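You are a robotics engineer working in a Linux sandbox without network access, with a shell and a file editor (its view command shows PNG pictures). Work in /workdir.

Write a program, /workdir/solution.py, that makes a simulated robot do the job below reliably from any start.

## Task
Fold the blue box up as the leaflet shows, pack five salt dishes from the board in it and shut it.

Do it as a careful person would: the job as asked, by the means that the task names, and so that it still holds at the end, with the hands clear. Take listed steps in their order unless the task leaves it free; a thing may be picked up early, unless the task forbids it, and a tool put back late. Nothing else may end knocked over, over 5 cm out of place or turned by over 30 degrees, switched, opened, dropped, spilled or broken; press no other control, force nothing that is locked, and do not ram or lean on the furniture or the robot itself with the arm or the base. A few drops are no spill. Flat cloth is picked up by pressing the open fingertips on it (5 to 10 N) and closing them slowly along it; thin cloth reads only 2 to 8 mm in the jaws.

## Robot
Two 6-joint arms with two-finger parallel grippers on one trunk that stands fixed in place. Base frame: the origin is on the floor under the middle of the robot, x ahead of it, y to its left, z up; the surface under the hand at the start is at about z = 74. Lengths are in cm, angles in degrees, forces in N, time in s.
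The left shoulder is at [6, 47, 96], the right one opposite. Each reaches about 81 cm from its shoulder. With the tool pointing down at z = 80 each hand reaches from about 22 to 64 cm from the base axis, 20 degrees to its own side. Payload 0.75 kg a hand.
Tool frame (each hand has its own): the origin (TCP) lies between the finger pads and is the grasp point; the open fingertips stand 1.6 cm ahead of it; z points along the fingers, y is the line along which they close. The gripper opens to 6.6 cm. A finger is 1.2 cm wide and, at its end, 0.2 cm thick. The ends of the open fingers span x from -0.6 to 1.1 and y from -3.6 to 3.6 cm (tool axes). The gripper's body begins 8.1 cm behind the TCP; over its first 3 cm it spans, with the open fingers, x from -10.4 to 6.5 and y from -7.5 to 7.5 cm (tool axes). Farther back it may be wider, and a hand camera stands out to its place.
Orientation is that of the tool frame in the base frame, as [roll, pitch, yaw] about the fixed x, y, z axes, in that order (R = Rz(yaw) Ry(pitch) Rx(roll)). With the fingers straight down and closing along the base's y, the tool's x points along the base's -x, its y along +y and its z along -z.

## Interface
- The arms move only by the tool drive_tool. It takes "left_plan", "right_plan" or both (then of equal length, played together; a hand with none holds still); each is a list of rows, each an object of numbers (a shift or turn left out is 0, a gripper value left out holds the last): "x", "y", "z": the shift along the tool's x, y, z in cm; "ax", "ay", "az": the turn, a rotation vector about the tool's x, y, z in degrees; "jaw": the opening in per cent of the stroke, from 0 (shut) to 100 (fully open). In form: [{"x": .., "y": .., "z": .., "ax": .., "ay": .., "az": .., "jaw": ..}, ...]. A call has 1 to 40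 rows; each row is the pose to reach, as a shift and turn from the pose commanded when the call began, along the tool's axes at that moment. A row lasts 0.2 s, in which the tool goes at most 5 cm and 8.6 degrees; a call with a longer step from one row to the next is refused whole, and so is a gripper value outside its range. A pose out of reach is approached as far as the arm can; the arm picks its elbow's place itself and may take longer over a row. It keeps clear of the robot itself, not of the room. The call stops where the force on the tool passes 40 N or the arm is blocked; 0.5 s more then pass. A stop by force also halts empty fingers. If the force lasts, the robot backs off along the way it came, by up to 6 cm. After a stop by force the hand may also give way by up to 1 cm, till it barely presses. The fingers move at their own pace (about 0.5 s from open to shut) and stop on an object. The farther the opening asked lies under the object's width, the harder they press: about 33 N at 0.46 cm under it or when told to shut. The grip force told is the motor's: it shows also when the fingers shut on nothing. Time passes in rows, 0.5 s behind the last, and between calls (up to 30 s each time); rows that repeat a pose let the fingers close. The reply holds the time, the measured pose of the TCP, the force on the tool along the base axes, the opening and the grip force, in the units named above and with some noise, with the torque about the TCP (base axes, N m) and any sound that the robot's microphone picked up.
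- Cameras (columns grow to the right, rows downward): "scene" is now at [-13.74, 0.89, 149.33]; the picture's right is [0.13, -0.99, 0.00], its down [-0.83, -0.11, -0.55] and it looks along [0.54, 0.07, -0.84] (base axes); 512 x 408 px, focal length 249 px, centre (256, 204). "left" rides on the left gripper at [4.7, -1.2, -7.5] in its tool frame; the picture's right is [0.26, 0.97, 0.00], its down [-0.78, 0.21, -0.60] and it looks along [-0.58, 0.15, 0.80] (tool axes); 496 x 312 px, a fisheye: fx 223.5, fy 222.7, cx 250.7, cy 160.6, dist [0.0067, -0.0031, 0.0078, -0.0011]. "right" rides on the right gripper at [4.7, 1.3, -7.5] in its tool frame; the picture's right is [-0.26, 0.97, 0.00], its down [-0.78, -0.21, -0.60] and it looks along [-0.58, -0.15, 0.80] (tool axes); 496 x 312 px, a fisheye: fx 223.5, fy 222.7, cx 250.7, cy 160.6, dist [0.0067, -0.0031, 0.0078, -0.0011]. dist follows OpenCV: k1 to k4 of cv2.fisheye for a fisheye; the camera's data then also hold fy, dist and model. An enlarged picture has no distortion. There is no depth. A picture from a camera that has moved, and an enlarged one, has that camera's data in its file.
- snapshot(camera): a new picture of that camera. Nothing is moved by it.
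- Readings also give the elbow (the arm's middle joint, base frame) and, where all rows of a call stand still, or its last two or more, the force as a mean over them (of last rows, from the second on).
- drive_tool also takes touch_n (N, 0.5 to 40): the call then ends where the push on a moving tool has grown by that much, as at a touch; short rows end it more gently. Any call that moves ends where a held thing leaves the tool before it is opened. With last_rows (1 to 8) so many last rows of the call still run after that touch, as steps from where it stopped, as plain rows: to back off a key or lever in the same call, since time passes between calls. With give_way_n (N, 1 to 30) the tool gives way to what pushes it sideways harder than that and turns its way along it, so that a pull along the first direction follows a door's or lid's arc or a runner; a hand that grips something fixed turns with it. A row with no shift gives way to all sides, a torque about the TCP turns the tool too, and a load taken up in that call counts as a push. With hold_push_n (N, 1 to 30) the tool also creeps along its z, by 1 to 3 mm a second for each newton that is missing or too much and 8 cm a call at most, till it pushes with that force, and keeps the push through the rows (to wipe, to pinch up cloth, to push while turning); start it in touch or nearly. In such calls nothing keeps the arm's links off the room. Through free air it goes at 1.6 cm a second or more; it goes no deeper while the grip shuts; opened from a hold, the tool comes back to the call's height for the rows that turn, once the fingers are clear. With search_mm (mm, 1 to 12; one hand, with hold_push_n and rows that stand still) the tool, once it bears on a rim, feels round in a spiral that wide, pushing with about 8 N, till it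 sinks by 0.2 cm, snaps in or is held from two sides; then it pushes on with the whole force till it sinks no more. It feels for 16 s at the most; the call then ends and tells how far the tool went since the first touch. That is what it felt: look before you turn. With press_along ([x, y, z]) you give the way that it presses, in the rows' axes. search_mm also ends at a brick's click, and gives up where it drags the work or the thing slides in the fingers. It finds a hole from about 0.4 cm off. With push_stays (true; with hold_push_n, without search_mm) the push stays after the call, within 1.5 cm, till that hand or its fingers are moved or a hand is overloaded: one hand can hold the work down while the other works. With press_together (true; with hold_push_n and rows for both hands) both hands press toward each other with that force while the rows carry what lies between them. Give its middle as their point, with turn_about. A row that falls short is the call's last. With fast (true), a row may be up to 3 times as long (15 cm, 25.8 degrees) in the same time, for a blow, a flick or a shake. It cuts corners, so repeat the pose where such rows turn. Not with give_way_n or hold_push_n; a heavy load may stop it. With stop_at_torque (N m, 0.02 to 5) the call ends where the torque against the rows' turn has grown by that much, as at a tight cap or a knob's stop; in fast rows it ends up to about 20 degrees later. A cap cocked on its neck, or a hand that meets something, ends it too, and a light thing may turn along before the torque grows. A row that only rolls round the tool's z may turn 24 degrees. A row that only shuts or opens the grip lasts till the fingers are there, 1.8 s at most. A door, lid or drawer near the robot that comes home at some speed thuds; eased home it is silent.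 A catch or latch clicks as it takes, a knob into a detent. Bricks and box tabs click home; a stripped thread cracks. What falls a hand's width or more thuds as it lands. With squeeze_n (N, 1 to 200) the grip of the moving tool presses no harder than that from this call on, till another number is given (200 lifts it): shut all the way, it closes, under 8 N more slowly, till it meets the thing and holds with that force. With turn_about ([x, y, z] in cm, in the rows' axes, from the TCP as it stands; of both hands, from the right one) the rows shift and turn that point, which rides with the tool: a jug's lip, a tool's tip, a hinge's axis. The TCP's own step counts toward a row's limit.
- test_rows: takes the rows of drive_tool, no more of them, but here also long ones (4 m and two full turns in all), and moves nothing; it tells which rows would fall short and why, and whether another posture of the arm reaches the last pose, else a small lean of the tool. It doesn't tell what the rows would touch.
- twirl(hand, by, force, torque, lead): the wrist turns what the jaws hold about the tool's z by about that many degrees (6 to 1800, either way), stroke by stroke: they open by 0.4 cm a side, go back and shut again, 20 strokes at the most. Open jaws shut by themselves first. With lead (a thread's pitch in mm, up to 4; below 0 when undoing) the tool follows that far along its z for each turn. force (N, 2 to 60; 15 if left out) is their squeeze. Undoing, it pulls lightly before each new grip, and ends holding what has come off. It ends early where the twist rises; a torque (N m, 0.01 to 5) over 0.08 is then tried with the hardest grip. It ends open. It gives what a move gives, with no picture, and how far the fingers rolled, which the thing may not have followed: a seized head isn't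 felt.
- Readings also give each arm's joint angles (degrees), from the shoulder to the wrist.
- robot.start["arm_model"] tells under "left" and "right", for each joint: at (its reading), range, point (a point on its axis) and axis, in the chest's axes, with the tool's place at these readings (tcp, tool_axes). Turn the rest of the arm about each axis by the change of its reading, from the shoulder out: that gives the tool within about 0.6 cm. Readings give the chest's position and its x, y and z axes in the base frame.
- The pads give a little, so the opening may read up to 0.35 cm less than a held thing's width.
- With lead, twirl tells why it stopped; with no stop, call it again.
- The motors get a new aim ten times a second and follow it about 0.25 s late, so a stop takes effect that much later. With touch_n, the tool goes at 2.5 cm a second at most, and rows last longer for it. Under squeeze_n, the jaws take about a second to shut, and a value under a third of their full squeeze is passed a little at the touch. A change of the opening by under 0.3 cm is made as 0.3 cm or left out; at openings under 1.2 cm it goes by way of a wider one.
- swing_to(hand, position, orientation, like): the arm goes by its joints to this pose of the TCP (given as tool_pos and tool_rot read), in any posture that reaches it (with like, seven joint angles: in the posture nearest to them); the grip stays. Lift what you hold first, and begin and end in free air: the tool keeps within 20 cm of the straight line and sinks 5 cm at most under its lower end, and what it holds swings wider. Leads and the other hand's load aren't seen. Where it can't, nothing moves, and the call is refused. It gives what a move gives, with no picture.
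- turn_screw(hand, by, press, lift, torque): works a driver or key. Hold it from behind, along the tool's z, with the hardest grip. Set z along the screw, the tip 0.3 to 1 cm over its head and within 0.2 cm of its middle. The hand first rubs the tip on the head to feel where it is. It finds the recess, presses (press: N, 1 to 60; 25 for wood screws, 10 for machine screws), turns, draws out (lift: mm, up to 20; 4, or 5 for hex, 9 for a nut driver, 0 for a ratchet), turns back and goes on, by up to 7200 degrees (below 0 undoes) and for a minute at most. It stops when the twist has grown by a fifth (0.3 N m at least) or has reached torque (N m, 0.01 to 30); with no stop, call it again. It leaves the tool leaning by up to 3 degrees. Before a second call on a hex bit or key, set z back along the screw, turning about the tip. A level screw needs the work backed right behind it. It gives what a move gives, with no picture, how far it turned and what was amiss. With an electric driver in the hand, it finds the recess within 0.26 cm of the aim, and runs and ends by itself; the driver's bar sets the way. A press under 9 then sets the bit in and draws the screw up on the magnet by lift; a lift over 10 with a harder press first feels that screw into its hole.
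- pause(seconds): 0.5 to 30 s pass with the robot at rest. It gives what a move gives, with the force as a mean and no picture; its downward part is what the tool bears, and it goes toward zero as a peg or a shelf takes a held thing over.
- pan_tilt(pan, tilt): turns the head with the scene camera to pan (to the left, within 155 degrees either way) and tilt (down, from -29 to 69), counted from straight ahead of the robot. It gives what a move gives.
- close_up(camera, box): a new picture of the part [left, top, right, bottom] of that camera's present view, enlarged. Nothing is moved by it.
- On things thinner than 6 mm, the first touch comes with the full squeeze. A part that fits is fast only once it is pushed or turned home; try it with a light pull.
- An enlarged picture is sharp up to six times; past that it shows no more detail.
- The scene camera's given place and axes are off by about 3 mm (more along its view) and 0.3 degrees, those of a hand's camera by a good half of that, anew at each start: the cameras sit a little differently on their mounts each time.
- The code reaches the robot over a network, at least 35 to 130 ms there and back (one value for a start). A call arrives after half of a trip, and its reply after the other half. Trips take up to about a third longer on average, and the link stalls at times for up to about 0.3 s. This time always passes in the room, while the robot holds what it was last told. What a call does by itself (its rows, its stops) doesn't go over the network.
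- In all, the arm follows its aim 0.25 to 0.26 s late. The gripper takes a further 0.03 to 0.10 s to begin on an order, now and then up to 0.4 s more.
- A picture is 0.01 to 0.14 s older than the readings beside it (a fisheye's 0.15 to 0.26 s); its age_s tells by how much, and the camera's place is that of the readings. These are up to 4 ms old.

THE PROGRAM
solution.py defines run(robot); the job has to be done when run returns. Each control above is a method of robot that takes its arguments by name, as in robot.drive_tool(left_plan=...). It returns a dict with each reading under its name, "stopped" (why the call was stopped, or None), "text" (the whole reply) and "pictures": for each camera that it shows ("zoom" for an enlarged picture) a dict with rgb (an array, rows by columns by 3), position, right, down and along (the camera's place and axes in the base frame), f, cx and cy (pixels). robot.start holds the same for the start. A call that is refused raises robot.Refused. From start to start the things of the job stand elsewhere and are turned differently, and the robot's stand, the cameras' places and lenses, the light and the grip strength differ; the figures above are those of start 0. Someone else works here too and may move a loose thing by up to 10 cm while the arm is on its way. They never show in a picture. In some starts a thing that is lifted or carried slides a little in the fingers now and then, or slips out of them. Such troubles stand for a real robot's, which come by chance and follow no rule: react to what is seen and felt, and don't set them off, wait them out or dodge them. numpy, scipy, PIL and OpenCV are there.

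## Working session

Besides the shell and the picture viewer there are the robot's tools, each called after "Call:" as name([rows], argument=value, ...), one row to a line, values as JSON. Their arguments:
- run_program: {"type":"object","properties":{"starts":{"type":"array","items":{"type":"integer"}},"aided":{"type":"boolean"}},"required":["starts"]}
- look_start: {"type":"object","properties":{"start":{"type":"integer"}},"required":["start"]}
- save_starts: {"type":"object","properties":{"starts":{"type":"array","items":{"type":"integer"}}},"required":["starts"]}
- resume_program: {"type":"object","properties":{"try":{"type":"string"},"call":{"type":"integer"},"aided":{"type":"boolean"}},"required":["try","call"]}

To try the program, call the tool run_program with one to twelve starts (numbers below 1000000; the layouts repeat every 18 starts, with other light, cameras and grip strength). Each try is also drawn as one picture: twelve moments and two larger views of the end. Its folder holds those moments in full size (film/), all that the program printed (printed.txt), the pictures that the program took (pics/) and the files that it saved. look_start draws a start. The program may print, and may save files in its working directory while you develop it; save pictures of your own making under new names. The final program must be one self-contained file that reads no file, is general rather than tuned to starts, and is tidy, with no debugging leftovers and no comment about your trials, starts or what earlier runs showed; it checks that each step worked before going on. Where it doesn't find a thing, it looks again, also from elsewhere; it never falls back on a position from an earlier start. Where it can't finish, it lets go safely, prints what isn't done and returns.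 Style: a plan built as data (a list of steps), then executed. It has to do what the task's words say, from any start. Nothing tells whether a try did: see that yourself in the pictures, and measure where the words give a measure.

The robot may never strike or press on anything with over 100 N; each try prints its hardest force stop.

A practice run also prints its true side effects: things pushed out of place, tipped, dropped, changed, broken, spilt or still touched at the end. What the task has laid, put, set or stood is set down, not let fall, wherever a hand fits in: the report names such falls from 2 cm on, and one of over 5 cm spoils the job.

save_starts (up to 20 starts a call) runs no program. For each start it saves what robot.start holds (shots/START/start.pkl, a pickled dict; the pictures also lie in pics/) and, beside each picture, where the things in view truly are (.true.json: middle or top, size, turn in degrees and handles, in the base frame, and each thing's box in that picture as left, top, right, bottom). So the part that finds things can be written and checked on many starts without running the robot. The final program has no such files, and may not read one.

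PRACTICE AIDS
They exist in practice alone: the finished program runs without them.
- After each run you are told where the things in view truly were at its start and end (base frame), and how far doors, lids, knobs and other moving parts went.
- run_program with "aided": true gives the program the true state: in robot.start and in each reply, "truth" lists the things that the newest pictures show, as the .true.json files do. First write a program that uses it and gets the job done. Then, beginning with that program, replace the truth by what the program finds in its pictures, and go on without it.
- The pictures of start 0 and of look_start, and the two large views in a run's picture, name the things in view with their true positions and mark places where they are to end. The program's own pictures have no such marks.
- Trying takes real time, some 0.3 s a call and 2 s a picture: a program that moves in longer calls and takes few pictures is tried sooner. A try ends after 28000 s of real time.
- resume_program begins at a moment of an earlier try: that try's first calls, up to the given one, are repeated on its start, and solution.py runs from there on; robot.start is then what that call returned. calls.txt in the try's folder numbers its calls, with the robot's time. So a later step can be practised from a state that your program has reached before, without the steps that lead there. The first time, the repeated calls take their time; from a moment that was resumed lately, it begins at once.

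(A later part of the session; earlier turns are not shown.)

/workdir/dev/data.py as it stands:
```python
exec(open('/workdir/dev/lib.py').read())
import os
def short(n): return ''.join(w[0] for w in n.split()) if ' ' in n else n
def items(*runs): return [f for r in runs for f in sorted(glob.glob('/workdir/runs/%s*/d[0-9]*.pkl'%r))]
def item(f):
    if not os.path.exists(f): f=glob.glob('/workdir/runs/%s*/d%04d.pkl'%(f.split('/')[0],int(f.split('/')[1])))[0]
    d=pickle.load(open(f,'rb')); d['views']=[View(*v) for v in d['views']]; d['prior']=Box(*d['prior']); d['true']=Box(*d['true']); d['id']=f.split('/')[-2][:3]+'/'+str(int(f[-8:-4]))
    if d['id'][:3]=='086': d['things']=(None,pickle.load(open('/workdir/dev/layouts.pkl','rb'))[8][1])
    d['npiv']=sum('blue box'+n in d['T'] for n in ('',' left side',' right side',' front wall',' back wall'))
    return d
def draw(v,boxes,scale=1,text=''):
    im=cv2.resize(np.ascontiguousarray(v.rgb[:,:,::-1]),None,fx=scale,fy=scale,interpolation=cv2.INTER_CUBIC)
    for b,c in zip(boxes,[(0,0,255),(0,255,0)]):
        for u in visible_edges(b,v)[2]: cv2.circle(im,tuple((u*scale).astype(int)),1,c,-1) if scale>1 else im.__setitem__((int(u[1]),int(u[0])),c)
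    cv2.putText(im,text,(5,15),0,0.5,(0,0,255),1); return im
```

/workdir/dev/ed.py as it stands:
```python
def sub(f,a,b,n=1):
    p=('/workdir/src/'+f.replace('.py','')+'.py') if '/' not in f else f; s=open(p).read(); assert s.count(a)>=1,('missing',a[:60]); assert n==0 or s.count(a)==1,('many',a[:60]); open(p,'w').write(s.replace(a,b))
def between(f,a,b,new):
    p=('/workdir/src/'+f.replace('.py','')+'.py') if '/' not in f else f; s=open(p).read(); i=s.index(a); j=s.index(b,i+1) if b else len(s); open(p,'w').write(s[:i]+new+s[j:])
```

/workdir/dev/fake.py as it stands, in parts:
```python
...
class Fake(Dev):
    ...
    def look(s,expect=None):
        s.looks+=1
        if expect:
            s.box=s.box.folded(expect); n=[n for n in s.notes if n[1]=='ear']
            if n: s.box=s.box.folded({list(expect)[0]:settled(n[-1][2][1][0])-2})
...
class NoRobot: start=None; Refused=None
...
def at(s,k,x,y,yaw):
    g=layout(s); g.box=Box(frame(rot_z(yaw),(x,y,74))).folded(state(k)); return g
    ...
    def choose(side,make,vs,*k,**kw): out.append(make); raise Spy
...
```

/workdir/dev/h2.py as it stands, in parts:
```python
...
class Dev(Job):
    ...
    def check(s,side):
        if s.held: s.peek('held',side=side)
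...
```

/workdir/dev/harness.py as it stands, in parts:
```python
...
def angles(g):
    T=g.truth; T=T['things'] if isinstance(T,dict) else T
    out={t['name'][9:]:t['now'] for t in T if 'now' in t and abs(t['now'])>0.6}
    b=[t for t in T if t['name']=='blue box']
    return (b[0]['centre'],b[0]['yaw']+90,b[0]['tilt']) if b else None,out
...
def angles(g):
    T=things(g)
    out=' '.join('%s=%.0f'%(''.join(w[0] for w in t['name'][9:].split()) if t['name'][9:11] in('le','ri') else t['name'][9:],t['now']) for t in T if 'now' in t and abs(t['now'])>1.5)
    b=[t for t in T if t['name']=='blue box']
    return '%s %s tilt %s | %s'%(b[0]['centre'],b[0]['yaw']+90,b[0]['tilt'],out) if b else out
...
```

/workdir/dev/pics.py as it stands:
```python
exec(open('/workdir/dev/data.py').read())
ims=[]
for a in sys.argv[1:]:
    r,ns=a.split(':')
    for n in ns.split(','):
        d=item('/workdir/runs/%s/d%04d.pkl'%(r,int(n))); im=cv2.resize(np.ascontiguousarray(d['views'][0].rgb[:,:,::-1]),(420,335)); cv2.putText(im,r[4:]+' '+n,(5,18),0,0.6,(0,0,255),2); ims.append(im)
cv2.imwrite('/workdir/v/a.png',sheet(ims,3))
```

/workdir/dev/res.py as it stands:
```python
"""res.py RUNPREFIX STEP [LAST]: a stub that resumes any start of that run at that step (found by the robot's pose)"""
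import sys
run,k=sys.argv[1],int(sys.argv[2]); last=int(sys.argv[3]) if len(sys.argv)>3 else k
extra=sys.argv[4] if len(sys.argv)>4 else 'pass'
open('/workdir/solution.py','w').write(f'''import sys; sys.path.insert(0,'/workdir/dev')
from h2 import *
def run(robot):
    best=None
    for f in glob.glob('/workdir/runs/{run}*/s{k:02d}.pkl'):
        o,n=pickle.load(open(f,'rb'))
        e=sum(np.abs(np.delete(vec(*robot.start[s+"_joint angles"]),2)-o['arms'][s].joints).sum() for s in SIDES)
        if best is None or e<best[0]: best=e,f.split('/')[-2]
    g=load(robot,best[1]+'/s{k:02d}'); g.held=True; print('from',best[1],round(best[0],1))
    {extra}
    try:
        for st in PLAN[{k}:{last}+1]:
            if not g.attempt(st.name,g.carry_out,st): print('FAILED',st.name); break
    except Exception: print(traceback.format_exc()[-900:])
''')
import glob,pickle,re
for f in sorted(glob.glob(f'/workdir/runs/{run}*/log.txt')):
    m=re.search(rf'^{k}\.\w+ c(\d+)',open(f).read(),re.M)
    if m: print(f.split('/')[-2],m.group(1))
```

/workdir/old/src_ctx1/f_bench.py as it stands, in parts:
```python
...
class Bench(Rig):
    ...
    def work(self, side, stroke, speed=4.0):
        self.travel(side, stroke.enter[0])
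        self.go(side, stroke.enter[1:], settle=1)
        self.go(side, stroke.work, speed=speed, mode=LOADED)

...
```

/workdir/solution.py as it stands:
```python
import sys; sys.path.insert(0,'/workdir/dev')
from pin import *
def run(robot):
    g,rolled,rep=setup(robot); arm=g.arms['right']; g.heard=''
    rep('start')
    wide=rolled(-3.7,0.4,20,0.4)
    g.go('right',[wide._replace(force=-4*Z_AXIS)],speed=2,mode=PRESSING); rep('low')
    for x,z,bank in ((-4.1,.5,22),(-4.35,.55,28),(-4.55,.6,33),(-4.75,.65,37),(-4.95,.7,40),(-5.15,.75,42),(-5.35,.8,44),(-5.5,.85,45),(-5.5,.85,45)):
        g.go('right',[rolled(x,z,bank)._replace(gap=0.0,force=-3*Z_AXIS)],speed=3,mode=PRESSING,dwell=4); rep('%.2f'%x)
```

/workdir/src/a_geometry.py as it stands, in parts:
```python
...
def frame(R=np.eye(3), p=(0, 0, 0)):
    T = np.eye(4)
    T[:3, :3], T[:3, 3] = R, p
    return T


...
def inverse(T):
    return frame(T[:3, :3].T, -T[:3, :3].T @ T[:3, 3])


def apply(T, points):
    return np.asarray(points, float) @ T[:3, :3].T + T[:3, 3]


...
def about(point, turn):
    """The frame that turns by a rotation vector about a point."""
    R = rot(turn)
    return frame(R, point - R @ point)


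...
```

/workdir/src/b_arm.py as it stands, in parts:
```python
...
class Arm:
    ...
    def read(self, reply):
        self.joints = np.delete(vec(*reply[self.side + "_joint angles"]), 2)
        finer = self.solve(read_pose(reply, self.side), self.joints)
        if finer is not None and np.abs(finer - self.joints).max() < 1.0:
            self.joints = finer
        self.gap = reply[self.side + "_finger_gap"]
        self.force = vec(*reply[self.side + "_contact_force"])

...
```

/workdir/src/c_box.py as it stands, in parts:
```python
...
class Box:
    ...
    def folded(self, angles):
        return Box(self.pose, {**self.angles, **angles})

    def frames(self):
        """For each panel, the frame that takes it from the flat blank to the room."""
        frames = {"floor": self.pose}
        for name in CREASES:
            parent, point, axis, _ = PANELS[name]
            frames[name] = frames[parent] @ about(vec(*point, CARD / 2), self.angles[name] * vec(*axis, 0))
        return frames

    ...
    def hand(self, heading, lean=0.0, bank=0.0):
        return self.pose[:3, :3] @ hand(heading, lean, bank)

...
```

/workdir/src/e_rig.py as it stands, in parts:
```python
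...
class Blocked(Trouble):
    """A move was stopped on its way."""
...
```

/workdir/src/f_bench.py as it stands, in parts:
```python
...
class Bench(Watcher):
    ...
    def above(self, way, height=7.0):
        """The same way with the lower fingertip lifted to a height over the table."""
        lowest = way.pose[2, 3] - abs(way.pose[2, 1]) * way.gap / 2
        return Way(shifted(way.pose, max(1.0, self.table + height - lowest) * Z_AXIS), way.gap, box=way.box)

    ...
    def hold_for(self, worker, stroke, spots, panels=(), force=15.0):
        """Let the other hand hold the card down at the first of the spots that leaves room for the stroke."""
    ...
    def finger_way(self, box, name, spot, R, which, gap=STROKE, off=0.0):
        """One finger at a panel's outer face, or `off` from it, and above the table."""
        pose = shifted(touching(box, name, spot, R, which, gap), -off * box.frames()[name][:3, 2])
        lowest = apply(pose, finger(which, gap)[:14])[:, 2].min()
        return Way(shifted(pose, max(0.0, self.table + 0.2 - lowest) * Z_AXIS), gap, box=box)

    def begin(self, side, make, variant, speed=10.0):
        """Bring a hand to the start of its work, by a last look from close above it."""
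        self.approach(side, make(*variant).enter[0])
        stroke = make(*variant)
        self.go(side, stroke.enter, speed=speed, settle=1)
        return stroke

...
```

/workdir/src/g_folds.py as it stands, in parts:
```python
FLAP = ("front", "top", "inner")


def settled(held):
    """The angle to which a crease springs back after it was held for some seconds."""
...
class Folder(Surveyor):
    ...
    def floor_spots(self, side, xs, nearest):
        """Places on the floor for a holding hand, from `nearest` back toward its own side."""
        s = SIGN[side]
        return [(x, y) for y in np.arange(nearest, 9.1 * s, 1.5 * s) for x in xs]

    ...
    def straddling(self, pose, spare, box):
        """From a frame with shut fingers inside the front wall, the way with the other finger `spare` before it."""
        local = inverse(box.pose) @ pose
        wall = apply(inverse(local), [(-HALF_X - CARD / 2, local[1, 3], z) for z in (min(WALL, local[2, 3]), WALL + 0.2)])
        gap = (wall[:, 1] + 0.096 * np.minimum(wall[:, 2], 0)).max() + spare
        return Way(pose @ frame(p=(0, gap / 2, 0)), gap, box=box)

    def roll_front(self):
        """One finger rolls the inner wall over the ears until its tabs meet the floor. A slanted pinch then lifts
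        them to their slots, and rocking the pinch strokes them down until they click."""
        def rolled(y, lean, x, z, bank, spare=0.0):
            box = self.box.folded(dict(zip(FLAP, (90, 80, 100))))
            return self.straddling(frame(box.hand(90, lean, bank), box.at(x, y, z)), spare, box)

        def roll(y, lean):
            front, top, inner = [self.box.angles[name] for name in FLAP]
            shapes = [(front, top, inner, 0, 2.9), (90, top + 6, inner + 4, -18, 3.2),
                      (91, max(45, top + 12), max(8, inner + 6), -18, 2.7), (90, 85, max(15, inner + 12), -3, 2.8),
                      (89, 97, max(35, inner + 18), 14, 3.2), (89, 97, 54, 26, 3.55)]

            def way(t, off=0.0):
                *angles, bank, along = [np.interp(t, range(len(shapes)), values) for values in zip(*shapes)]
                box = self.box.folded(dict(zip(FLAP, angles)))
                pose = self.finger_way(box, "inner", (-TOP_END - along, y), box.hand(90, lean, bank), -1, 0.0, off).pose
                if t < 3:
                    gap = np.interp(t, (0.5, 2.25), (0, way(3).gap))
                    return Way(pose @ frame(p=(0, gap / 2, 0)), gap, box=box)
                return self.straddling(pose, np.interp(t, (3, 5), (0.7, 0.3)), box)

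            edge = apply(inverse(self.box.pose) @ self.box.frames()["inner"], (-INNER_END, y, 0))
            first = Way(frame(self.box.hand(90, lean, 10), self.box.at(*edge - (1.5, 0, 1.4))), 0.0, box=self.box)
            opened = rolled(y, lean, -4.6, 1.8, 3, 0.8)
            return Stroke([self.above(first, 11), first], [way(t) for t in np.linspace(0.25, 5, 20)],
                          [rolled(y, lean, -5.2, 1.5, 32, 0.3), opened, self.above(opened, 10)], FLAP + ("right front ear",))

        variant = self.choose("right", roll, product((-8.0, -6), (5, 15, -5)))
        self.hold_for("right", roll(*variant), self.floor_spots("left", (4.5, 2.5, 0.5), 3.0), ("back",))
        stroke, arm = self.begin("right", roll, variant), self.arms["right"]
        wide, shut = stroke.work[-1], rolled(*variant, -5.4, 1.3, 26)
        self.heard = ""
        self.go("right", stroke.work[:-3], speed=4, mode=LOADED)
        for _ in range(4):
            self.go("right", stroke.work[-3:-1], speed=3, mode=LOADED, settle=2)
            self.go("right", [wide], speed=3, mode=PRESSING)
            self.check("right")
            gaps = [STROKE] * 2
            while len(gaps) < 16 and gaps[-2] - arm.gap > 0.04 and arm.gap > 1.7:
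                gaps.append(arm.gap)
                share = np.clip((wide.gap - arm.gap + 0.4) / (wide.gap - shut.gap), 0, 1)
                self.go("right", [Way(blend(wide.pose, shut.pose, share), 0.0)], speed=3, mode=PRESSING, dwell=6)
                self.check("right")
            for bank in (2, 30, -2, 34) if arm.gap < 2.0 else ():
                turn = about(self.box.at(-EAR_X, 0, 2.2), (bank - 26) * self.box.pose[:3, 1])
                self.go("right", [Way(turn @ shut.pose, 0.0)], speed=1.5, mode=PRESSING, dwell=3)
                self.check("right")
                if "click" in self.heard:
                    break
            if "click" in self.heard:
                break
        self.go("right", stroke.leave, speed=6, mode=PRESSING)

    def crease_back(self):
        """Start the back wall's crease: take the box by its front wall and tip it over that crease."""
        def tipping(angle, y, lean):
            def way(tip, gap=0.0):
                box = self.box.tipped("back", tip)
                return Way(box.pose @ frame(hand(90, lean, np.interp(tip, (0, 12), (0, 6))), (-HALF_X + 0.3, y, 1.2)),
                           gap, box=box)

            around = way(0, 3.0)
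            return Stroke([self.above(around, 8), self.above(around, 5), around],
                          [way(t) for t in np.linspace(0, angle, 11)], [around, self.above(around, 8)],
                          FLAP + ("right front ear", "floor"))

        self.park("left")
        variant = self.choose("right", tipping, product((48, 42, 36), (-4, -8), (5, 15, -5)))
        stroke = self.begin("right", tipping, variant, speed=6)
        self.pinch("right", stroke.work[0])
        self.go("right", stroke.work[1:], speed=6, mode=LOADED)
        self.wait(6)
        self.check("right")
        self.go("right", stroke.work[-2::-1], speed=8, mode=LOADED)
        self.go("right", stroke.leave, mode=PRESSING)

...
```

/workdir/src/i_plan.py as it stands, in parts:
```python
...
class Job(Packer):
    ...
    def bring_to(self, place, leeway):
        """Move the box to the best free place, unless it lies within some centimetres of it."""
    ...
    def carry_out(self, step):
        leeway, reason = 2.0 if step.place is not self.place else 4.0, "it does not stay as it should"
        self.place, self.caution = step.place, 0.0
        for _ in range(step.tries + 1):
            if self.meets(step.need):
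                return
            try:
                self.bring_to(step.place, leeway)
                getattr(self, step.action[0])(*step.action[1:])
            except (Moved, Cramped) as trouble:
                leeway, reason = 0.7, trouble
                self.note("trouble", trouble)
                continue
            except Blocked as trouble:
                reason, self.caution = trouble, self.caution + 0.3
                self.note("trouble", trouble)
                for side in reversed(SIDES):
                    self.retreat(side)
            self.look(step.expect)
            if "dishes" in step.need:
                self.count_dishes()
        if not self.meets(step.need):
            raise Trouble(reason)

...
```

```bash
cd /workdir; cp -r src old/src_ctx6; cat > /tmp/e.py <<'EOF'
exec(open('/workdir/dev/ed.py').read())
between('g_folds','    def roll_front(self):','    def crease_back(self):','''    def roll_front(self):
        """One finger rolls the inner wall over the ears until its tabs meet the floor. A pinch that leans over
        more and more levers them along to their slots, and rocking the pinch strokes them down until they click."""
        def rolled(y, lean, x, z, bank, spare=0.0):
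            box = self.box.folded(dict(zip(FLAP, (90, 80, 100))))
            return self.straddling(frame(box.hand(90, lean, bank), box.at(x, y, z)), spare, box)

        def roll(y, lean):
            front, top, inner = [self.box.angles[name] for name in FLAP]
            curled = front + top + inner > 115
            top, inner = (0.58 * (top + inner), 0.42 * (top + inner)) if curled else (top, inner)
            shapes = [(front, top, inner, 0, 2.9), (90, top + 6, inner + 4, -18, 3.2),
                      (91, max(45, top + 12), max(8, inner + 6), -18, 2.7), (90, 85, max(15, inner + 12), -3, 2.8),
                      (89, 97, max(35, inner + 12), 12, 3.2), (89, 97, 54, 20, 3.7)]

            def way(t):
                *angles, bank, along = [np.interp(t, range(len(shapes)), values) for values in zip(*shapes)]
                box = self.box.folded(dict(zip(FLAP, angles)))
                pose = self.finger_way(box, "inner", (-TOP_END - along, y), box.hand(90, lean, bank), -1, 0.0).pose
                if t < 3:
                    gap = np.interp(t, (0.5, 2.25), (0, way(3).gap))
                    return Way(pose @ frame(p=(0, gap / 2, 0)), gap, box=box)
                return self.straddling(pose, np.interp(t, (3, 5), (0.7, 0.4)), box)

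            def raising(angle, off=0.0):
                box = self.box.folded(dict(zip(FLAP, (angle, top, inner))))
                return self.finger_way(box, "front", (-HALF_X - 2.9, y), box.hand(90, lean, -34), 1, STROKE, off)

            if curled:
                first, lead = raising(front, 0.8), [raising(angle) for angle in np.linspace(front, 88, 5)]
            else:
                edge = apply(inverse(self.box.pose) @ self.box.frames()["inner"], (-INNER_END, y, 0))
                first = Way(frame(self.box.hand(90, lean, 10), self.box.at(*edge - (1.5, 0, 1.4))), 0.0, box=self.box)
                lead = [way(t) for t in np.linspace(0.25, 2.75, 11)]
            opened = rolled(y, lean, -4.6, 1.8, 3, 0.8)
            return Stroke([self.above(first, 11), first],
                          lead + [way(t) for t in np.linspace(3, 5, 9)] + [rolled(y, lean, *place) for place in LEVERING],
                          [rolled(y, lean, -5.2, 1.5, 32, 0.3), opened, self.above(opened, 10)], FLAP + ("right front ear",))

        variant = self.choose("right", roll, product((-8.0, -6.5), (5, 15, -5)))
        self.hold_for("right", roll(*variant), self.floor_spots("left", (4.5, 2.5, 0.5), 3.0), ("back",))
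        stroke, arm = self.begin("right", roll, variant), self.arms["right"]
        rolling, levering = stroke.work[:-len(LEVERING)], stroke.work[-len(LEVERING):]
        upright = rolled(*variant, -5.4, 1.3, 26).pose
        self.heard, self.box = "", self.box.folded(dict(zip(FLAP, (52, 48, 20))))
        self.go("right", rolling[:-3], speed=4, mode=LOADED)
        for _ in range(3):
            self.go("right", rolling[-3:-1], speed=3, mode=LOADED, settle=1)
            self.go("right", [rolling[-1]._replace(force=-4 * Z_AXIS)], speed=2, mode=PRESSING)
            self.check("right")
            for way in levering:
                self.go("right", [Way(way.pose, 0.0, -3 * Z_AXIS)], speed=3, mode=PRESSING, dwell=3)
                self.check("right")
            for bank in (2, 30, -2, 34) if arm.gap < levering[-1].gap + 0.4 else ():
                if "click" not in self.heard:
                    turn = about(self.box.at(-EAR_X, 0, 2.2), (bank - 26) * self.box.pose[:3, 1])
                    self.go("right", [Way(turn @ upright, 0.0)], speed=1.5, mode=PRESSING, dwell=3)
                    self.check("right")
            if "click" in self.heard:
                break
        self.go("right", stroke.leave, speed=6, mode=PRESSING)
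        if "click" not in self.heard:
            raise Blocked("the tabs do not click into their slots")

''')
sub('g_folds','FLAP = ("front", "top", "inner")\n','''FLAP = ("front", "top", "inner")
# x and z of the fingertip that levers the inner wall's tabs along the floor, and the hand's bank
LEVERING = ((-4.1, 0.5, 22), (-4.4, 0.55, 30), (-4.75, 0.65, 37), (-5.1, 0.8, 40), (-5.5, 1.0, 41))
''')
sub('i_plan','''            try:
                self.bring_to(step.place, leeway)
''','''            expect = step.expect
            try:
                self.bring_to(step.place, leeway)
''')
sub('i_plan','''                reason, self.caution = trouble, self.caution + 0.3
''','''                reason, self.caution = trouble, self.caution + 0.3
                expect = {name: self.box.angles[name] for name in expect}
''')
sub('i_plan','self.look(step.expect)','self.look(expect)')
EOF
python3 /tmp/e.py; sed -n '/def carry_out/,/def attempt/p' src/i_plan.py; cat dev/fake.py dev/all.py | head -90
```

```text
    def carry_out(self, step):
        leeway, reason = 2.0 if step.place is not self.place else 4.0, "it does not stay as it should"
        self.place, self.caution = step.place, 0.0
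        for _ in range(step.tries + 1):
            if self.meets(step.need):
                return
            expect = step.expect
            try:
                self.bring_to(step.place, leeway)
                getattr(self, step.action[0])(*step.action[1:])
            except (Moved, Cramped) as trouble:
                leeway, reason = 0.7, trouble
                self.note("trouble", trouble)
                continue
            except Blocked as trouble:
                reason, self.caution = trouble, self.caution + 0.3
                expect = {name: self.box.angles[name] for name in expect}
                self.note("trouble", trouble)
                for side in reversed(SIDES):
                    self.retreat(side)
            self.look(expect)
            if "dishes" in step.need:
                self.count_dishes()
        if not self.meets(step.need):
            raise Trouble(reason)

    def attempt(self, name, action, *arguments):
"""runs steps against a perfect robot with no physics, to try the planning"""
import sys,os; sys.path.insert(0,'/workdir/dev'); os.chdir('/tmp')
import h2
from h2 import *
h2._log=sys.stdout
from builtins import print
class Fake(Dev):
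    calls=rows=looks=0; quiet=True
    def drive(s,side,track,mode):
        a=s.arms[side]; path,gaps,forces=zip(*track); aims=a.aims(path,forces); rows,_=plan_rows(a,aims,gaps); assert len(rows)<=40,len(rows)
        a.command,a.opening,a.push,a.joints,a.gap=a.tool(aims[-1]),gaps[-1],forces[-1],path[-1],(4.0 if gaps[-1]==3.2 else max(0.2,gaps[-1])); s.calls+=1; s.rows+=len(rows); s.heard+='click'; return len(track)
    def wait(s,t): pass
    def peek(s,*a,**k): pass
    def save(s,*a): pass
    def look(s,expect=None):
        s.looks+=1
        if expect:
            s.box=s.box.folded(expect); n=[n for n in s.notes if n[1]=='ear']
            if n: s.box=s.box.folded({list(expect)[0]:settled(n[-1][2][1][0])-2})
    def note(s,*w):
        s.notes.append(w)
        if not s.quiet: Dev.note(s,*w)
    def count_dishes(s): s.take_stock()
    def carry_out(s,step): Job.carry_out(s,step)
    verbose=True
    def hand_view(s,side): pass
    def zoom(s,*a): pass
    def push_board(s,side,purpose):
        B=s.board; sh=getattr(s,purpose)()
        def fb(v,t,a):
            d=sh*[n for n in s.notes if n[1]=='pushing'][-1][2][1][0]; s.loose=[x+d for x in s.loose]; s.notes.append(('MOVE','board',round(np.linalg.norm(d)))); return shifted(B,d)
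        calls=[]
        def near(p):
            if calls: s.board=fb(0,0,0)
            calls.append(1)
        s.find_board_near=near; Job.push_board(s,side,purpose)
    def dishes_in(s,v): return s.loose
    def transfer(s,side,dish,target,*how):
        super().transfer(side,dish,target,*how); s.loose=[d for d in s.loose if d is not dish]; t=target(); s.notes.append(('MOVE',side,how[0]))
        if t[1]>-5: s.loose.append(t)
        else: s.packed.append(apply(inverse(s.box.pose),t))
class NoRobot: start=None; Refused=None
def fake(path):
    g=load(NoRobot,path,Fake); g.notes=[]; g.quiet=False; return g
LAY=pickle.load(open('/workdir/dev/layouts.pkl','rb'))
def layout(s):
    class R: start=start_of(s)
    g=Fake(R); g.notes=[]; t=truth_of(s); b=t['blue box']
    g.box=Box(frame(rot_z(b['yaw']+90),(*b['centre'][:2],74.0))); g.board,g.leaflet=LAY[s]; g.board=shifted(g.board,(0.5,0,0))
    g.clutter=pickle.load(open('/workdir/dev/clutter.pkl','rb'))[s]; g.loose=[vec(*d[:2],75.2) for d in t['dishes']]; g.take_stock(); g.park_both(); return g
exec(open('/workdir/dev/why.py').read())
def state(k):
    A={}
    for st in PLAN[:k]: A.update(st.expect)
    return A
def at(s,k,x,y,yaw):
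    g=layout(s); g.box=Box(frame(rot_z(yaw),(x,y,74))).folded(state(k)); return g
def grab(g,fn,*a):
    out=[]
    def choose(side,make,vs,*k,**kw): out.append(make); raise Spy
    g.choose=choose
    try: fn(*a)
    except Spy: pass
    del g.choose; return out[0]
exec(open('/workdir/dev/fake.py').read())
def one(s):
    g=layout(s); out=['== %d %s'%(s,where(g))]; last=where(g); t0=time.time()
    for k,step in enumerate(PLAN):
        g.notes=[]
        try: g.carry_out(step); err=''
        except Trouble as e:
            err='FAIL %s: %s'%(step.name,e); g.box=g.box.folded(step.expect)
        w=where(g); low=['%s %s %.1f'%(n[0][0],n[1],n[2][0]) for n in g.notes if len(n)==3 and isinstance(n[2],tuple) and n[2][0]<0.45]
        mv=''.join('%s%d '%(n[1][0],n[2]) for n in g.notes if n[0]=='MOVE' and (n[1]=='board' or n[2]>34))
        txt=' '.join(filter(None,[w if w!=last else '','; '.join(dict.fromkeys(low)),mv,err])); last=w
        if txt: out.append('[%d] %s'%(k,txt))
    return ' '.join(out)+''
if __name__=='__main__':
    import multiprocessing as mp
    with mp.Pool(2) as p:
        for r in p.imap(one,[int(a) for a in sys.argv[1:]] or range(18)): print(r,flush=True)
```

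```bash
cd /workdir; export OMP_NUM_THREADS=1 OPENBLAS_NUM_THREADS=1; python3 dev/all.py 2>&1 | sed -E 's/\[(1|2|3|4|5|6|7|8|9|1[4-9]|2[0-9])\] [^[]*//g' | cut -c1-260
```

```text
== 0 (29.3 -13.0 -12) [10] (35.8 -14.0 8) 
== 1 (31.0 -17.6 9) [10] (35.8 -15.0 8) 
== 2 (36.1 -12.8 14) [10] (35.8 -15.0 8) 
== 3 (32.8 -27.5 19) [0] b8  [12] l holder 0.4 
== 4 (42.7 -26.0 13) [0] b8  [12] l holder 0.4 
== 5 (34.4 -12.7 21) [10] (35.8 -15.0 8) 
== 6 (30.4 -13.4 -2) [10] (35.8 -16.5 8) 
== 7 (38.5 -24.3 -15) [0] b3  [12] l holder 0.4 
== 8 (35.4 -13.8 4) [10] (35.8 -15.0 8) 
== 9 (32.1 -18.4 -25) [0] b3  [12] l holder 0.4 
== 10 (33.1 -27.0 -20) [0] b5  [10] l pin 0.4 [12] l holder 0.4 
== 11 (37.2 -20.8 -8) [12] l holder 0.4 
== 12 (34.4 -23.1 -29) [0] b3  [12] l holder 0.4 
== 13 (32.9 -14.4 28) [10] (34.8 -14.0 8) 
== 14 (39.1 -23.1 -7) [0] b4  [12] l holder 0.4 
== 15 (37.0 -18.2 -15) [10] (35.8 -15.0 8) 
== 16 (32.9 -14.2 -13) [10] (33.8 -11.0 0) l pin 0.3 
== 17 (32.8 -13.0 -15) [10] (35.8 -15.0 8) 
```

```bash
cd /workdir; python3 dev/res.py 102 12 12 'g.mag=3; g.focus=(-1,-2,4); g.verbose=True' >/dev/null; cat dev/why.py
```

```text
def why(g,side,ways,other=None,touched=()):
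    arm=g.arms[side]
    for k,way in enumerate(ways):
        q=arm.joints_for(way.pose)
        if q is None: print(k,'no IK'); continue
        limbs, points = arm.limbs(q), apply(way.pose, hand_points(way.gap))
        d=dict(ease=1.5*arm.ease(q),plate=np.maximum(points[:, 0] - PLATE_EDGE, points[:, 2] - PLATE_TOP).min() - 0.7,table=points[-len(BODY):, 2].min() - g.table)
        d['things']=np.min(hand_distance(way.pose, way.gap, g.things))
        if other is not None:
            d['other']=np.min(hand_distance(way.pose, way.gap, other[0])); d['olimb']=np.min(hand_distance(way.pose, way.gap, other[1])) - LINK_RADIUS
        if way.box is not None:
            card, meant = way.box.points(touched); fingers, body = hand_distance(way.pose, way.gap, card)
            d['body']=body.min(); d['fing']=fingers[~meant].min()+(1.0 if touched else 0)
        bad={k:round(float(v),1) for k,v in d.items() if v<1}
        if bad: print(k,q.round(),bad)
class Spy(Exception): pass
def spy(g,fn,*a,variants=None,nth=0):
    """show why the nth choose of a step fails"""
    real=g.choose; n=[0]
    def choose(side,make,vs,other=None,enough=1.0,least=-0.3):
        if n[0]<nth: n[0]+=1; return real(side,make,vs,other,enough,least)
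        vs=list(vs)
        for v in (variants or vs[:1]):
            s=make(*v); print('variant',v); why(g,side,all_ways(s),other,s.touched)
        raise Spy
    g.choose=choose
    try: fn(*a)
    except Spy: pass
    del g.choose
```

Call:
resume_program(try="102_start41", call=300, aided=true)

```text
start 41: the program ran to its end; ended at 739 s after 46 calls; force stops 0; side effects: gift box is still touched; gift box back is still touched; picture: runs/110_start41/film.png
truly, at the start (base frame, cm): blue box middle [34.4, -12.7, 74.1], turned -69.0 degrees; salt dish middle [37.8, 14.0, 76.4], turned -90.0 degrees; blue box inside top [34.6, -12.6, 74.3], turned -69.0 degrees; salt dish middle [41.8, 21.5, 76.4], turned -90.0 degrees; salt dish middle [49.8, 21.5, 76.4], turned -90.0 degrees; salt dish middle [45.8, 13.9, 76.4], turned -90.0 degrees; salt dish middle [33.8, 21.6, 76.4], turned -90.0 degrees; board middle [41.8, 17.7, 74.6], turned -90.0 degrees; blue box back wall middle [42.0, -9.7, 74.1], turned to -0.0 degrees (shut 90.0, open 0.0); blue box front wall middle [26.9, -15.7, 74.1], turned to -0.0 degrees (shut 90.0, open 0.0); blue box left side middle [28.9, 1.4, 74.1], turned to 0.0 degrees (shut 90.0, open 0.0); blue box wall top middle [24.7, -16.5, 74.1], turned to -0.0 degrees (shut 90.0, open 0.0); blue box left back ear middle [36.4, 4.3, 74.1], turned to 0.0 degrees (shut 90.0, open 0.0); blue box inner wall middle [22.7, -17.3, 74.1], turned to 0.0 degrees (shut 90.0, open 0.0); blue box lid middle [49.1, -7.0, 74.1], turned to -0.0 degrees (shut 90.0, open 0.0); blue box left front ear middle [21.2, -1.7, 74.1], turned to 0.0 degrees (shut 90.0, open 0.0)
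truly, at the end (base frame, cm): blue box middle [35.3, -14.0, 74.1], turned -82.0 degrees; salt dish middle [37.8, 14.0, 76.4], turned -90.0 degrees; blue box inside top [35.4, -14.0, 74.3], turned -82.0 degrees; salt dish middle [41.8, 21.5, 76.4], turned -90.0 degrees; salt dish middle [45.8, 13.9, 76.4], turned -90.0 degrees; salt dish middle [33.8, 21.6, 76.4], turned -90.0 degrees; blue box left back ear middle [39.7, -2.4, 76.0], turned to 84.7 degrees (shut 90.0, open 0.0); blue box back wall middle [43.3, -12.9, 74.1], turned to 0.1 degrees (shut 90.0, open 0.0); blue box left side middle [33.5, -1.0, 76.1], turned to 90.8 degrees (shut 90.0, open 0.0); blue box wall top middle [29.5, -14.8, 78.1], turned to 79.8 degrees (shut 90.0, open 0.0); blue box inner wall middle [29.9, -14.7, 76.3], turned to 99.0 degrees (shut 90.0, open 0.0); blue box front wall middle [29.2, -14.8, 76.1], turned to 89.3 degrees (shut 90.0, open 0.0); blue box lid middle [50.8, -11.8, 74.2], turned to -0.0 degrees (shut 90.0, open 0.0); blue box right side middle [37.1, -27.0, 76.1], turned to 91.8 degrees (shut 90.0, open 0.0); blue box left lid wing middle [49.1, 2.2, 74.2], turned to 1.0 degrees (shut 90.0, open 0.0); blue box right back ear middle [42.6, -23.9, 76.0], turned to 89.4 degrees (shut 90.0, open 0.0)
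truly, parts that move: blue box back wall turns from 90 (shut) to 0 (open) degrees: -0 at the start, -0.1 to 0.1 on the way, 0.1 at the end; blue box front wall turns from 90 (shut) to 0 (open) degrees: -0 at the start, -0 to 90.8 on the way, 89.3 at the end; blue box left side turns from 90 (shut) to 0 (open) degrees: 0 at the start, 0 to 91 on the way, 90.8 at the end; blue box wall top turns from 90 (shut) to 0 (open) degrees: -0 at the start, -0 to 99 on the way, 79.8 at the end; blue box left back ear turns from 90 (shut) to 0 (open) degrees: 0 at the start, 0 to 84.7 on the way, 84.7 at the end; blue box inner wall turns from 90 (shut) to 0 (open) degrees: 0 at the start, 0 to 109.5 on the way, 99 at the end; blue box lid turns from 90 (shut) to 0 (open) degrees: -0 at the start, -0 to 0.5 on the way, -0 at the end; blue box left front ear turns from 90 (shut) to 0 (open) degrees: 0 at the start, 0 to 93.6 on the way, 89.5 at the end
```

Call:
resume_program(try="102_start46", call=333, aided=true)

```text
start 46: the program ran to its end; ended at 1172 s after 265 calls; force stops 10, the hardest at 44 N; side effects: none; picture: runs/111_start46/film.png
truly, at the start (base frame, cm): blue box middle [33.1, -27.0, 74.1], turned -110.0 degrees; salt dish middle [38.9, 6.9, 76.4], turned -3.0 degrees; blue box inside top [33.2, -27.1, 74.3], turned -110.0 degrees; salt dish middle [38.5, -1.1, 76.4], turned -3.0 degrees; salt dish middle [46.7, 10.5, 76.4], turned -3.0 degrees; salt dish middle [39.3, 14.9, 76.4], turned -3.0 degrees; salt dish middle [46.3, 2.5, 76.4], turned -3.0 degrees; blue box left side middle [38.2, -12.8, 74.1], turned to 0.0 degrees (shut 90.0, open 0.0); blue box left back ear middle [45.7, -15.5, 74.1], turned to 0.0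 degrees (shut 90.0, open 0.0); blue box back wall middle [40.7, -29.8, 74.1], turned to -0.0 degrees (shut 90.0, open 0.0); blue box left front ear middle [30.4, -10.0, 74.1], turned to 0.0 degrees (shut 90.0, open 0.0); blue box front wall middle [25.4, -24.3, 74.1], turned to -0.0 degrees (shut 90.0, open 0.0); blue box wall top middle [23.3, -23.5, 74.1], turned to -0.0 degrees (shut 90.0, open 0.0); blue box left lid wing middle [52.9, -19.1, 74.1], turned to 0.0 degrees (shut 90.0, open 0.0); blue box inner wall middle [21.2, -22.7, 74.1], turned to 0.0 degrees (shut 90.0, open 0.0); blue box lid middle [47.9, -32.3, 74.1], turned to -0.0 degrees (shut 90.0, open 0.0)
truly, at the end (base frame, cm): blue box middle [35.2, -18.5, 74.1], turned -90.0 degrees; salt dish middle [39.2, 11.7, 76.4], turned -2.0 degrees; blue box inside top [35.3, -18.5, 74.3], turned -90.0 degrees; salt dish middle [39.0, 3.8, 76.4], turned -2.0 degrees; salt dish middle [46.8, 15.4, 76.4], turned -2.0 degrees; salt dish middle [39.4, 19.7, 76.4], turned -2.0 degrees; salt dish middle [46.6, 7.5, 76.4], turned -2.0 degrees; blue box left back ear middle [43.1, -6.1, 76.1], turned to 19.8 degrees (shut 90.0, open 0.0); blue box left side middle [35.2, -5.3, 76.1], turned to 89.2 degrees (shut 90.0, open 0.0); blue box left front ear middle [29.2, -7.8, 76.1], turned to 86.9 degrees (shut 90.0, open 0.0); blue box inner wall middle [27.3, -18.5, 79.0], turned to 55.7 degrees (shut 90.0, open 0.0); blue box right front ear middle [29.2, -29.2, 76.0], turned to 87.3 degrees (shut 90.0, open 0.0); blue box left lid wing middle [51.2, -4.4, 74.2], turned to 1.0 degrees (shut 90.0, open 0.0); blue box back wall middle [43.3, -18.5, 74.1], turned to 0.0 degrees (shut 90.0, open 0.0); blue box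 right side middle [35.2, -31.6, 76.1], turned to 91.0 degrees (shut 90.0, open 0.0); blue box wall top middle [26.2, -18.5, 77.2], turned to 29.9 degrees (shut 90.0, open 0.0)
truly, parts that move: blue box left side turns from 90 (shut) to 0 (open) degrees: 0 at the start, -0.1 to 159.3 on the way, 89.2 at the end; blue box left back ear turns from 90 (shut) to 0 (open) degrees: 0 at the start, -74.8 to 143.7 on the way, 19.8 at the end; blue box back wall turns from 90 (shut) to 0 (open) degrees: -0 at the start, -0.4 to 11 on the way, 0 at the end; blue box left front ear turns from 90 (shut) to 0 (open) degrees: 0 at the start, -74.9 to 155.4 on the way, 86.9 at the end; blue box front wall turns from 90 (shut) to 0 (open) degrees: -0 at the start, -0.1 to 93 on the way, 44.9 at the end; blue box wall top turns from 90 (shut) to 0 (open) degrees: -0 at the start, -11.2 to 72.1 on the way, 29.9 at the end; blue box left lid wing turns from 90 (shut) to 0 (open) degrees: 0 at the start, 0 to 13.3 on the way, 1 at the end; blue box inner wall turns from 90 (shut) to 0 (open) degrees: 0 at the start, -16.7 to 119.8 on the way, 55.7 at the end
```

```bash
cd /workdir; for r in $(ls -d runs/* | tail -2); do echo == $r; cut -c1-150 $r/detail.txt | head -60; done
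```

```text
== runs/110_start41
from 102_start41 0.7
12.roll_front c300
   right slide 1.5 [0, 0]
  [304] rs=92 rbe=90
  [310] p1 held front=50 lbe=85 rs=92 rfe=89 rbe=90 tip [ -1.82 -14.46   1.53] F [12.  7. -7.] gap 0.22
   right roll 0.9 [-6.5, -5]
   left holder 0.6 [6.6, [4.5, 6.0], -50, 36]
  [326] p2 held front=91 top=99 inner=51 ls=91 lfe=92 rfe=92 tip [-5.27 -6.57  1.32] F [-8. -5.  8.] gap 3.94
  [328] p3 held inner=57 tip [-5.33 -6.6   1.31] F [-9. -9. 14.] gap 3.14
  [330] p4 held top=95 tip [-5.39 -6.6   1.55] F [-8. -9. 15.] gap 3.41
  [332] p5 held top=79 inner=84 tip [-5.69 -6.61  1.85] F [-7. -9. 16.] gap 3.11
  [334] p6 held top=71 inner=98 tip [-5.94 -6.58  1.9 ] F [-6. -7. 15.] gap 2.81
  [336] p7 held inner=110 rfe=90 tip [-6.25 -6.58  2.12] F [-7. -9. 18.] gap 2.12
  [338] p8 held top=78 inner=103 tip [-5.83 -6.44  2.16] F [10.  8.  4.] gap 0.86
  NOTE 339  click, click
  [340] p9 held  tip [-6.2  -6.53  1.86] F [-8. -8. 11.] gap 1.74
  [346] front=89 top=80 inner=99 lfe=90
== runs/111_start46
from 102_start46 1.0
12.roll_front c333
   right slide 1.5 [0, 0]
  [337] lid=0 rbe=89
  [343] p1 held front=44 inner=-6 rs=92 rfe=88 rbe=89 tip [  1.14 -15.6    1.33] F [ 8.  5. -7.] gap 0.20
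   right roll 1.0 [-6.5, -5]
   left holder 0.3 [3.5, [4.5, 9.0], -25, 30]
  [353] (35.7 -17.9 -0) back=1 lbe=80
   trouble the box keeps moving
   right slide 1.5 [0, 0]
  [357] (35.2 -17.0 -1) 
  [362] p2 held  tip [  0.23 -15.32   1.34] F [ 9.  7. -6.] gap 0.20
   right roll 1.0 [-6.5, -5]
   left holder 0.3 [3.5, [4.5, 9.0], -25, 30]
  [371] lbe=68 ERR lbe 86/68
  [378] p3 held front=89 top=72 inner=90 ls=92 lfe=91 lbe=67 tip [-5.21 -6.5   1.12] F [-7. -5.  6.] gap 3.72
  [380] p4 held top=68 inner=112 tip [-5.69 -6.53  1.19] F [-15.  -9.  16.] gap 1.62
  [382] p5 held  tip [-5.82 -6.46  1.28] F [-15. -11.  15.] gap 2.04
  [384] p6 held  tip [-5.88 -6.44  1.52] F [-13.  -7.  16.] gap 2.38
  [386] p7 held  tip [-5.9  -6.43  1.59] F [-12.  -7.  15.] gap 2.49
  [388] p8 held  tip [-5.94 -6.4   1.64] F [-9. -6. 14.] gap 2.53
  [390] p9 held top=60 inner=119 tip [-5.68 -6.16  1.76] F [13. 12. -6.] gap 0.83
  [392] p10 held  tip [-6.11 -6.17  1.8 ] F [-9. -3. 10.] gap 1.85
  [394] p11 held  tip [-5.8  -6.05  1.6 ] F [14. 14. -9.] gap 0.85
  [396] p12 held back=3 TILT 3 tip [-6.32 -6.07  1.87] F [-9. -1. 13.] gap 2.09
  NOTE 397 r5 r held
  NOTE 398 r4 l force
  [402] p13 held front=52 top=33 inner=70 back=0 tip [-5.78 -6.38  1.16] F [-12.  -7.   4.] gap 3.82
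  [404] p14 held front=92 top=16 inner=26 lfe=112 rfe=112 tip [-5.12 -6.3   1.4 ] F [-8. -8. 15.] gap 0.84
  [406] p15 held top=26 lfe=136 rfe=136 tip [-5.25 -6.29  1.39] F [-8. -7. 11.] gap 1.18
  [408] p16 held top=31 inner=32 lfe=151 rfe=151 tip [-5.35 -6.26  1.6 ] F [-5. -4. 11.] gap 1.48
  [410] p17 held lfe=155 rfe=155 tip [-5.47 -6.17  1.69] F [-2. -2. 12.] gap 1.60
  [412] p18 held top=35 inner=35 tip [-5.88 -6.14  1.77] F [ 6.  3. 11.] gap 1.64
  [414] p19 held front=88 top=8 inner=5 lfe=92 rfe=92 tip [-5.98 -6.44  1.64] F [10.  8. -5.] gap 0.21
  [416] p20 held front=93 top=27 inner=23 lfe=154 rfe=154 tip [-6.24 -6.28  1.86] F [-12.  -7.  11.] gap 1.06
  [418] p21 held front=85 top=8 inner=4 lfe=92 rfe=92 tip [-6.02 -6.46  1.68] F [ 9.  8. -4.] gap 0.20
  [420] p22 held front=93 top=30 inner=25 lfe=155 rs=90 rfe=155 tip [-6.27 -6.36  1.98] F [-14.  -7.  13.] gap 1.23
  [424] p23 held front=54 lfe=92 rfe=92 tip [-5.42 -6.38  1.18] F [-11.  -7.   2.] gap 3.92
  [426] p24 held front=92 top=20 inner=21 ls=90 lfe=114 rfe=114 tip [-5.07 -6.23  1.34] F [-5. -6. 18.] gap 0.83
  [428] p25 held top=27 inner=24 lfe=155 rfe=155 tip [-5.18 -6.22  1.4 ] F [-8. -7. 10.] gap 1.13
  [430] p26 held  tip [-5.3  -6.2   1.67] F [-8. -7. 11.] gap 1.46
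  [432] p27 held top=31 tip [-5.38 -6.18  1.75] F [-7. -6. 12.] gap 1.57
  [434] p28 held top=34 tip [-5.84 -6.13  1.82] F [ 4.  2. 11.] gap 1.62
  [436] p29 held front=89 top=8 inner=5 lfe=93 rfe=93 tip [-6.   -6.44  1.63] F [10.  8. -6.] gap 0.21
  [438] p30 held front=93 top=26 inner=22 lfe=155 rfe=155 tip [-6.1  -6.21  1.98] F [-13.  -7.  12.] gap 1.04
  [440] p31 held front=85 top=8 inner=4 lfe=93 rfe=93 tip [-5.96 -6.4   1.65] F [10.  7. -6.] gap 0.20
  [442] p32 held front=93 top=29 inner=24 lfe=155 rfe=155 tip [-6.18 -6.16  2.01] F [-13.  -7.  13.] gap 1.22
   trouble the tabs do not click into their slots
  [450] (37.5 -19.2 -2) front=54 top=29 inner=24 ls=81 lfe=93 rfe=93
   right slide 1.5 [0, 0]
  [453] rs=88
  [459] p33 held front=54 rfe=93 tip [ -1.49 -13.61   1.36] F [12.  4. -7.] gap 0.18
   right roll 1.0 [-6.5, -5]
   left holder 0.3 [3.5, [4.5, 9.0], -25, 30]
  [464]  ERR lbe 86/69 ls 92/81
  NOTE 467 r7 l force
  [471] (35.8 -16.5 -3) ls=91 lbe=63 ERR lbe 86/63
   trouble the box keeps moving
   right slide 1.5 [0, 0]
  [482] p34 held rs=92 tip [  0.11 -15.84   1.32] F [10.  6. -1.] gap 0.18
```

```bash
cd /workdir; for r in runs/099_* runs/102_*; do echo ${r:5} $(sed -n '/^11\./,/^12\./p' $r/detail.txt | grep -v '^1[12]\.' | tr -s ' ' | tr '\n' '|' | sed 's/right under_flap/U/g;s/left holder/H/g' | cut -c1-230); done; python3 dev/pics.py 102_start46:$(ls runs/102_start46/d03[0-3]* | sed -E 's/.*d0([0-9]+).pkl/\1/' | tail -7 | head -6| tr '\n' ',' | sed 's/,$//')
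```

```text
099_start23 U 1.5 [-12.4, 30, 10, -12]| H 1.3 [6.6, [4.5, 4.5], -25, 30]| [298] front=44|
099_start24 U 1.5 [-12.4, 30, 10, -12]| H 1.0 [6.6, [4.5, 4.5], -25, 30]| [291] front=44 ls=88|
099_start25 U 1.5 [-12.4, 30, 10, -12]| H 1.5 [6.6, [4.5, 6.0], -25, 30]| [305] front=47|
099_start26 U 1.5 [-12.4, 30, 10, -12]| H 1.3 [6.6, [4.5, 4.5], -25, 30]| [294] front=44|
099_start29 U 1.5 [-12.4, 30, 10, -12]| H 1.4 [6.6, [4.5, 4.5], -25, 30]| [300] front=46|
099_start30 U 1.3 [-12.4, 24, 10, -24]| H 1.0 [6.6, [4.5, 4.5], -25, 30]| [317] front=34| U 1.2 [-12.4, 24, 10, -24]| U 1.4 [-12.4, 40, 10, -24]| [341] front=50 lfe=82|
099_start32 U 1.5 [-12.4, 30, 10, -12]| H 1.1 [6.6, [4.5, 4.5], -25, 30]| [302] front=41|
099_start33 U 1.5 [-12.4, 30, 10, -12]| H 1.3 [6.6, [4.5, 4.5], -25, 30]| [317] front=45|
099_start35 U 1.5 [-12.4, 30, 10, -12]| H 1.3 [6.6, [4.5, 4.5], -25, 30]| [290] front=45|
099_start45 U 1.5 [-12.4, 30, 10, -12]| H 1.4 [6.6, [4.5, 6.0], -25, 30]| [299] front=45 ls=87|
102_start36 U 1.5 [-12.4, 30, 10, -12]| H 1.3 [6.6, [4.5, 4.5], -25, 30]| [333] front=41 MISFIT 11|
102_start37 U 1.5 [-12.4, 30, 10, -12]| H 1.5 [6.6, [4.5, 4.5], -25, 24]| [265] lid=6 lw=4| [275] front=43|
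102_start38 U 1.5 [-12.4, 30, 10, -12]| H 1.1 [6.6, [4.5, 4.5], -25, 30]| [324] front=45 ls=88|
102_start39 U 1.5 [-12.4, 30, 10, -12]| H 1.5 [6.6, [4.5, 6.0], -25, 36]| [313] front=43|
102_start40 U 1.4 [-12.4, 30, 10, -12]| H 1.3 [6.6, [4.5, 6.0], -25, 30]| [273] lid=5 lw=10| [283] front=42|
102_start41 U 1.5 [-12.4, 30, 10, 0]| H 1.1 [6.6, [4.5, 4.5], -25, 24]| [290] lid=3| [300] front=51|
102_start42 U 1.5 [-12.4, 30, 10, -12]| H 1.5 [6.6, [4.5, 6.0], -25, 30]| [301] front=44|
102_start44 U 1.5 [-12.4, 30, 10, -12]| H 1.3 [6.6, [4.5, 4.5], -25, 30]| [314] front=42|
102_start46 U 1.3 [-12.4, 24, 10, -24]| H 1.3 [6.6, [4.5, 6.0], -25, 36]| [311] lid=6 lw=10| [321] (35.6 -17.2 -2) front=34 lid=0 lw=1| U 1.2 [-12.4, 24, 10, -24]| [333] front=44 inner=-6|
102_start47 U 1.5 [-12.4, 30, 10, -12]| H 1.3 [6.6, [4.5, 4.5], -25, 30]| [294] front=43|
102_start49 U 1.3 [-12.4, 24, 10, -24]| H 1.5 [6.6, [4.5, 4.5], -25, 30]| [284] (35.1 -13.8 3) front=32| U 1.3 [-12.4, 24, 10, -24]| [296] (34.8 -13.5 1) front=42 ls=89|
102_start52 U 1.1 [-12.4, 40, 10, -24]| H 1.5 [6.6, [4.5, 3.0], -25, 24]| [301] front=46 ls=90|
```

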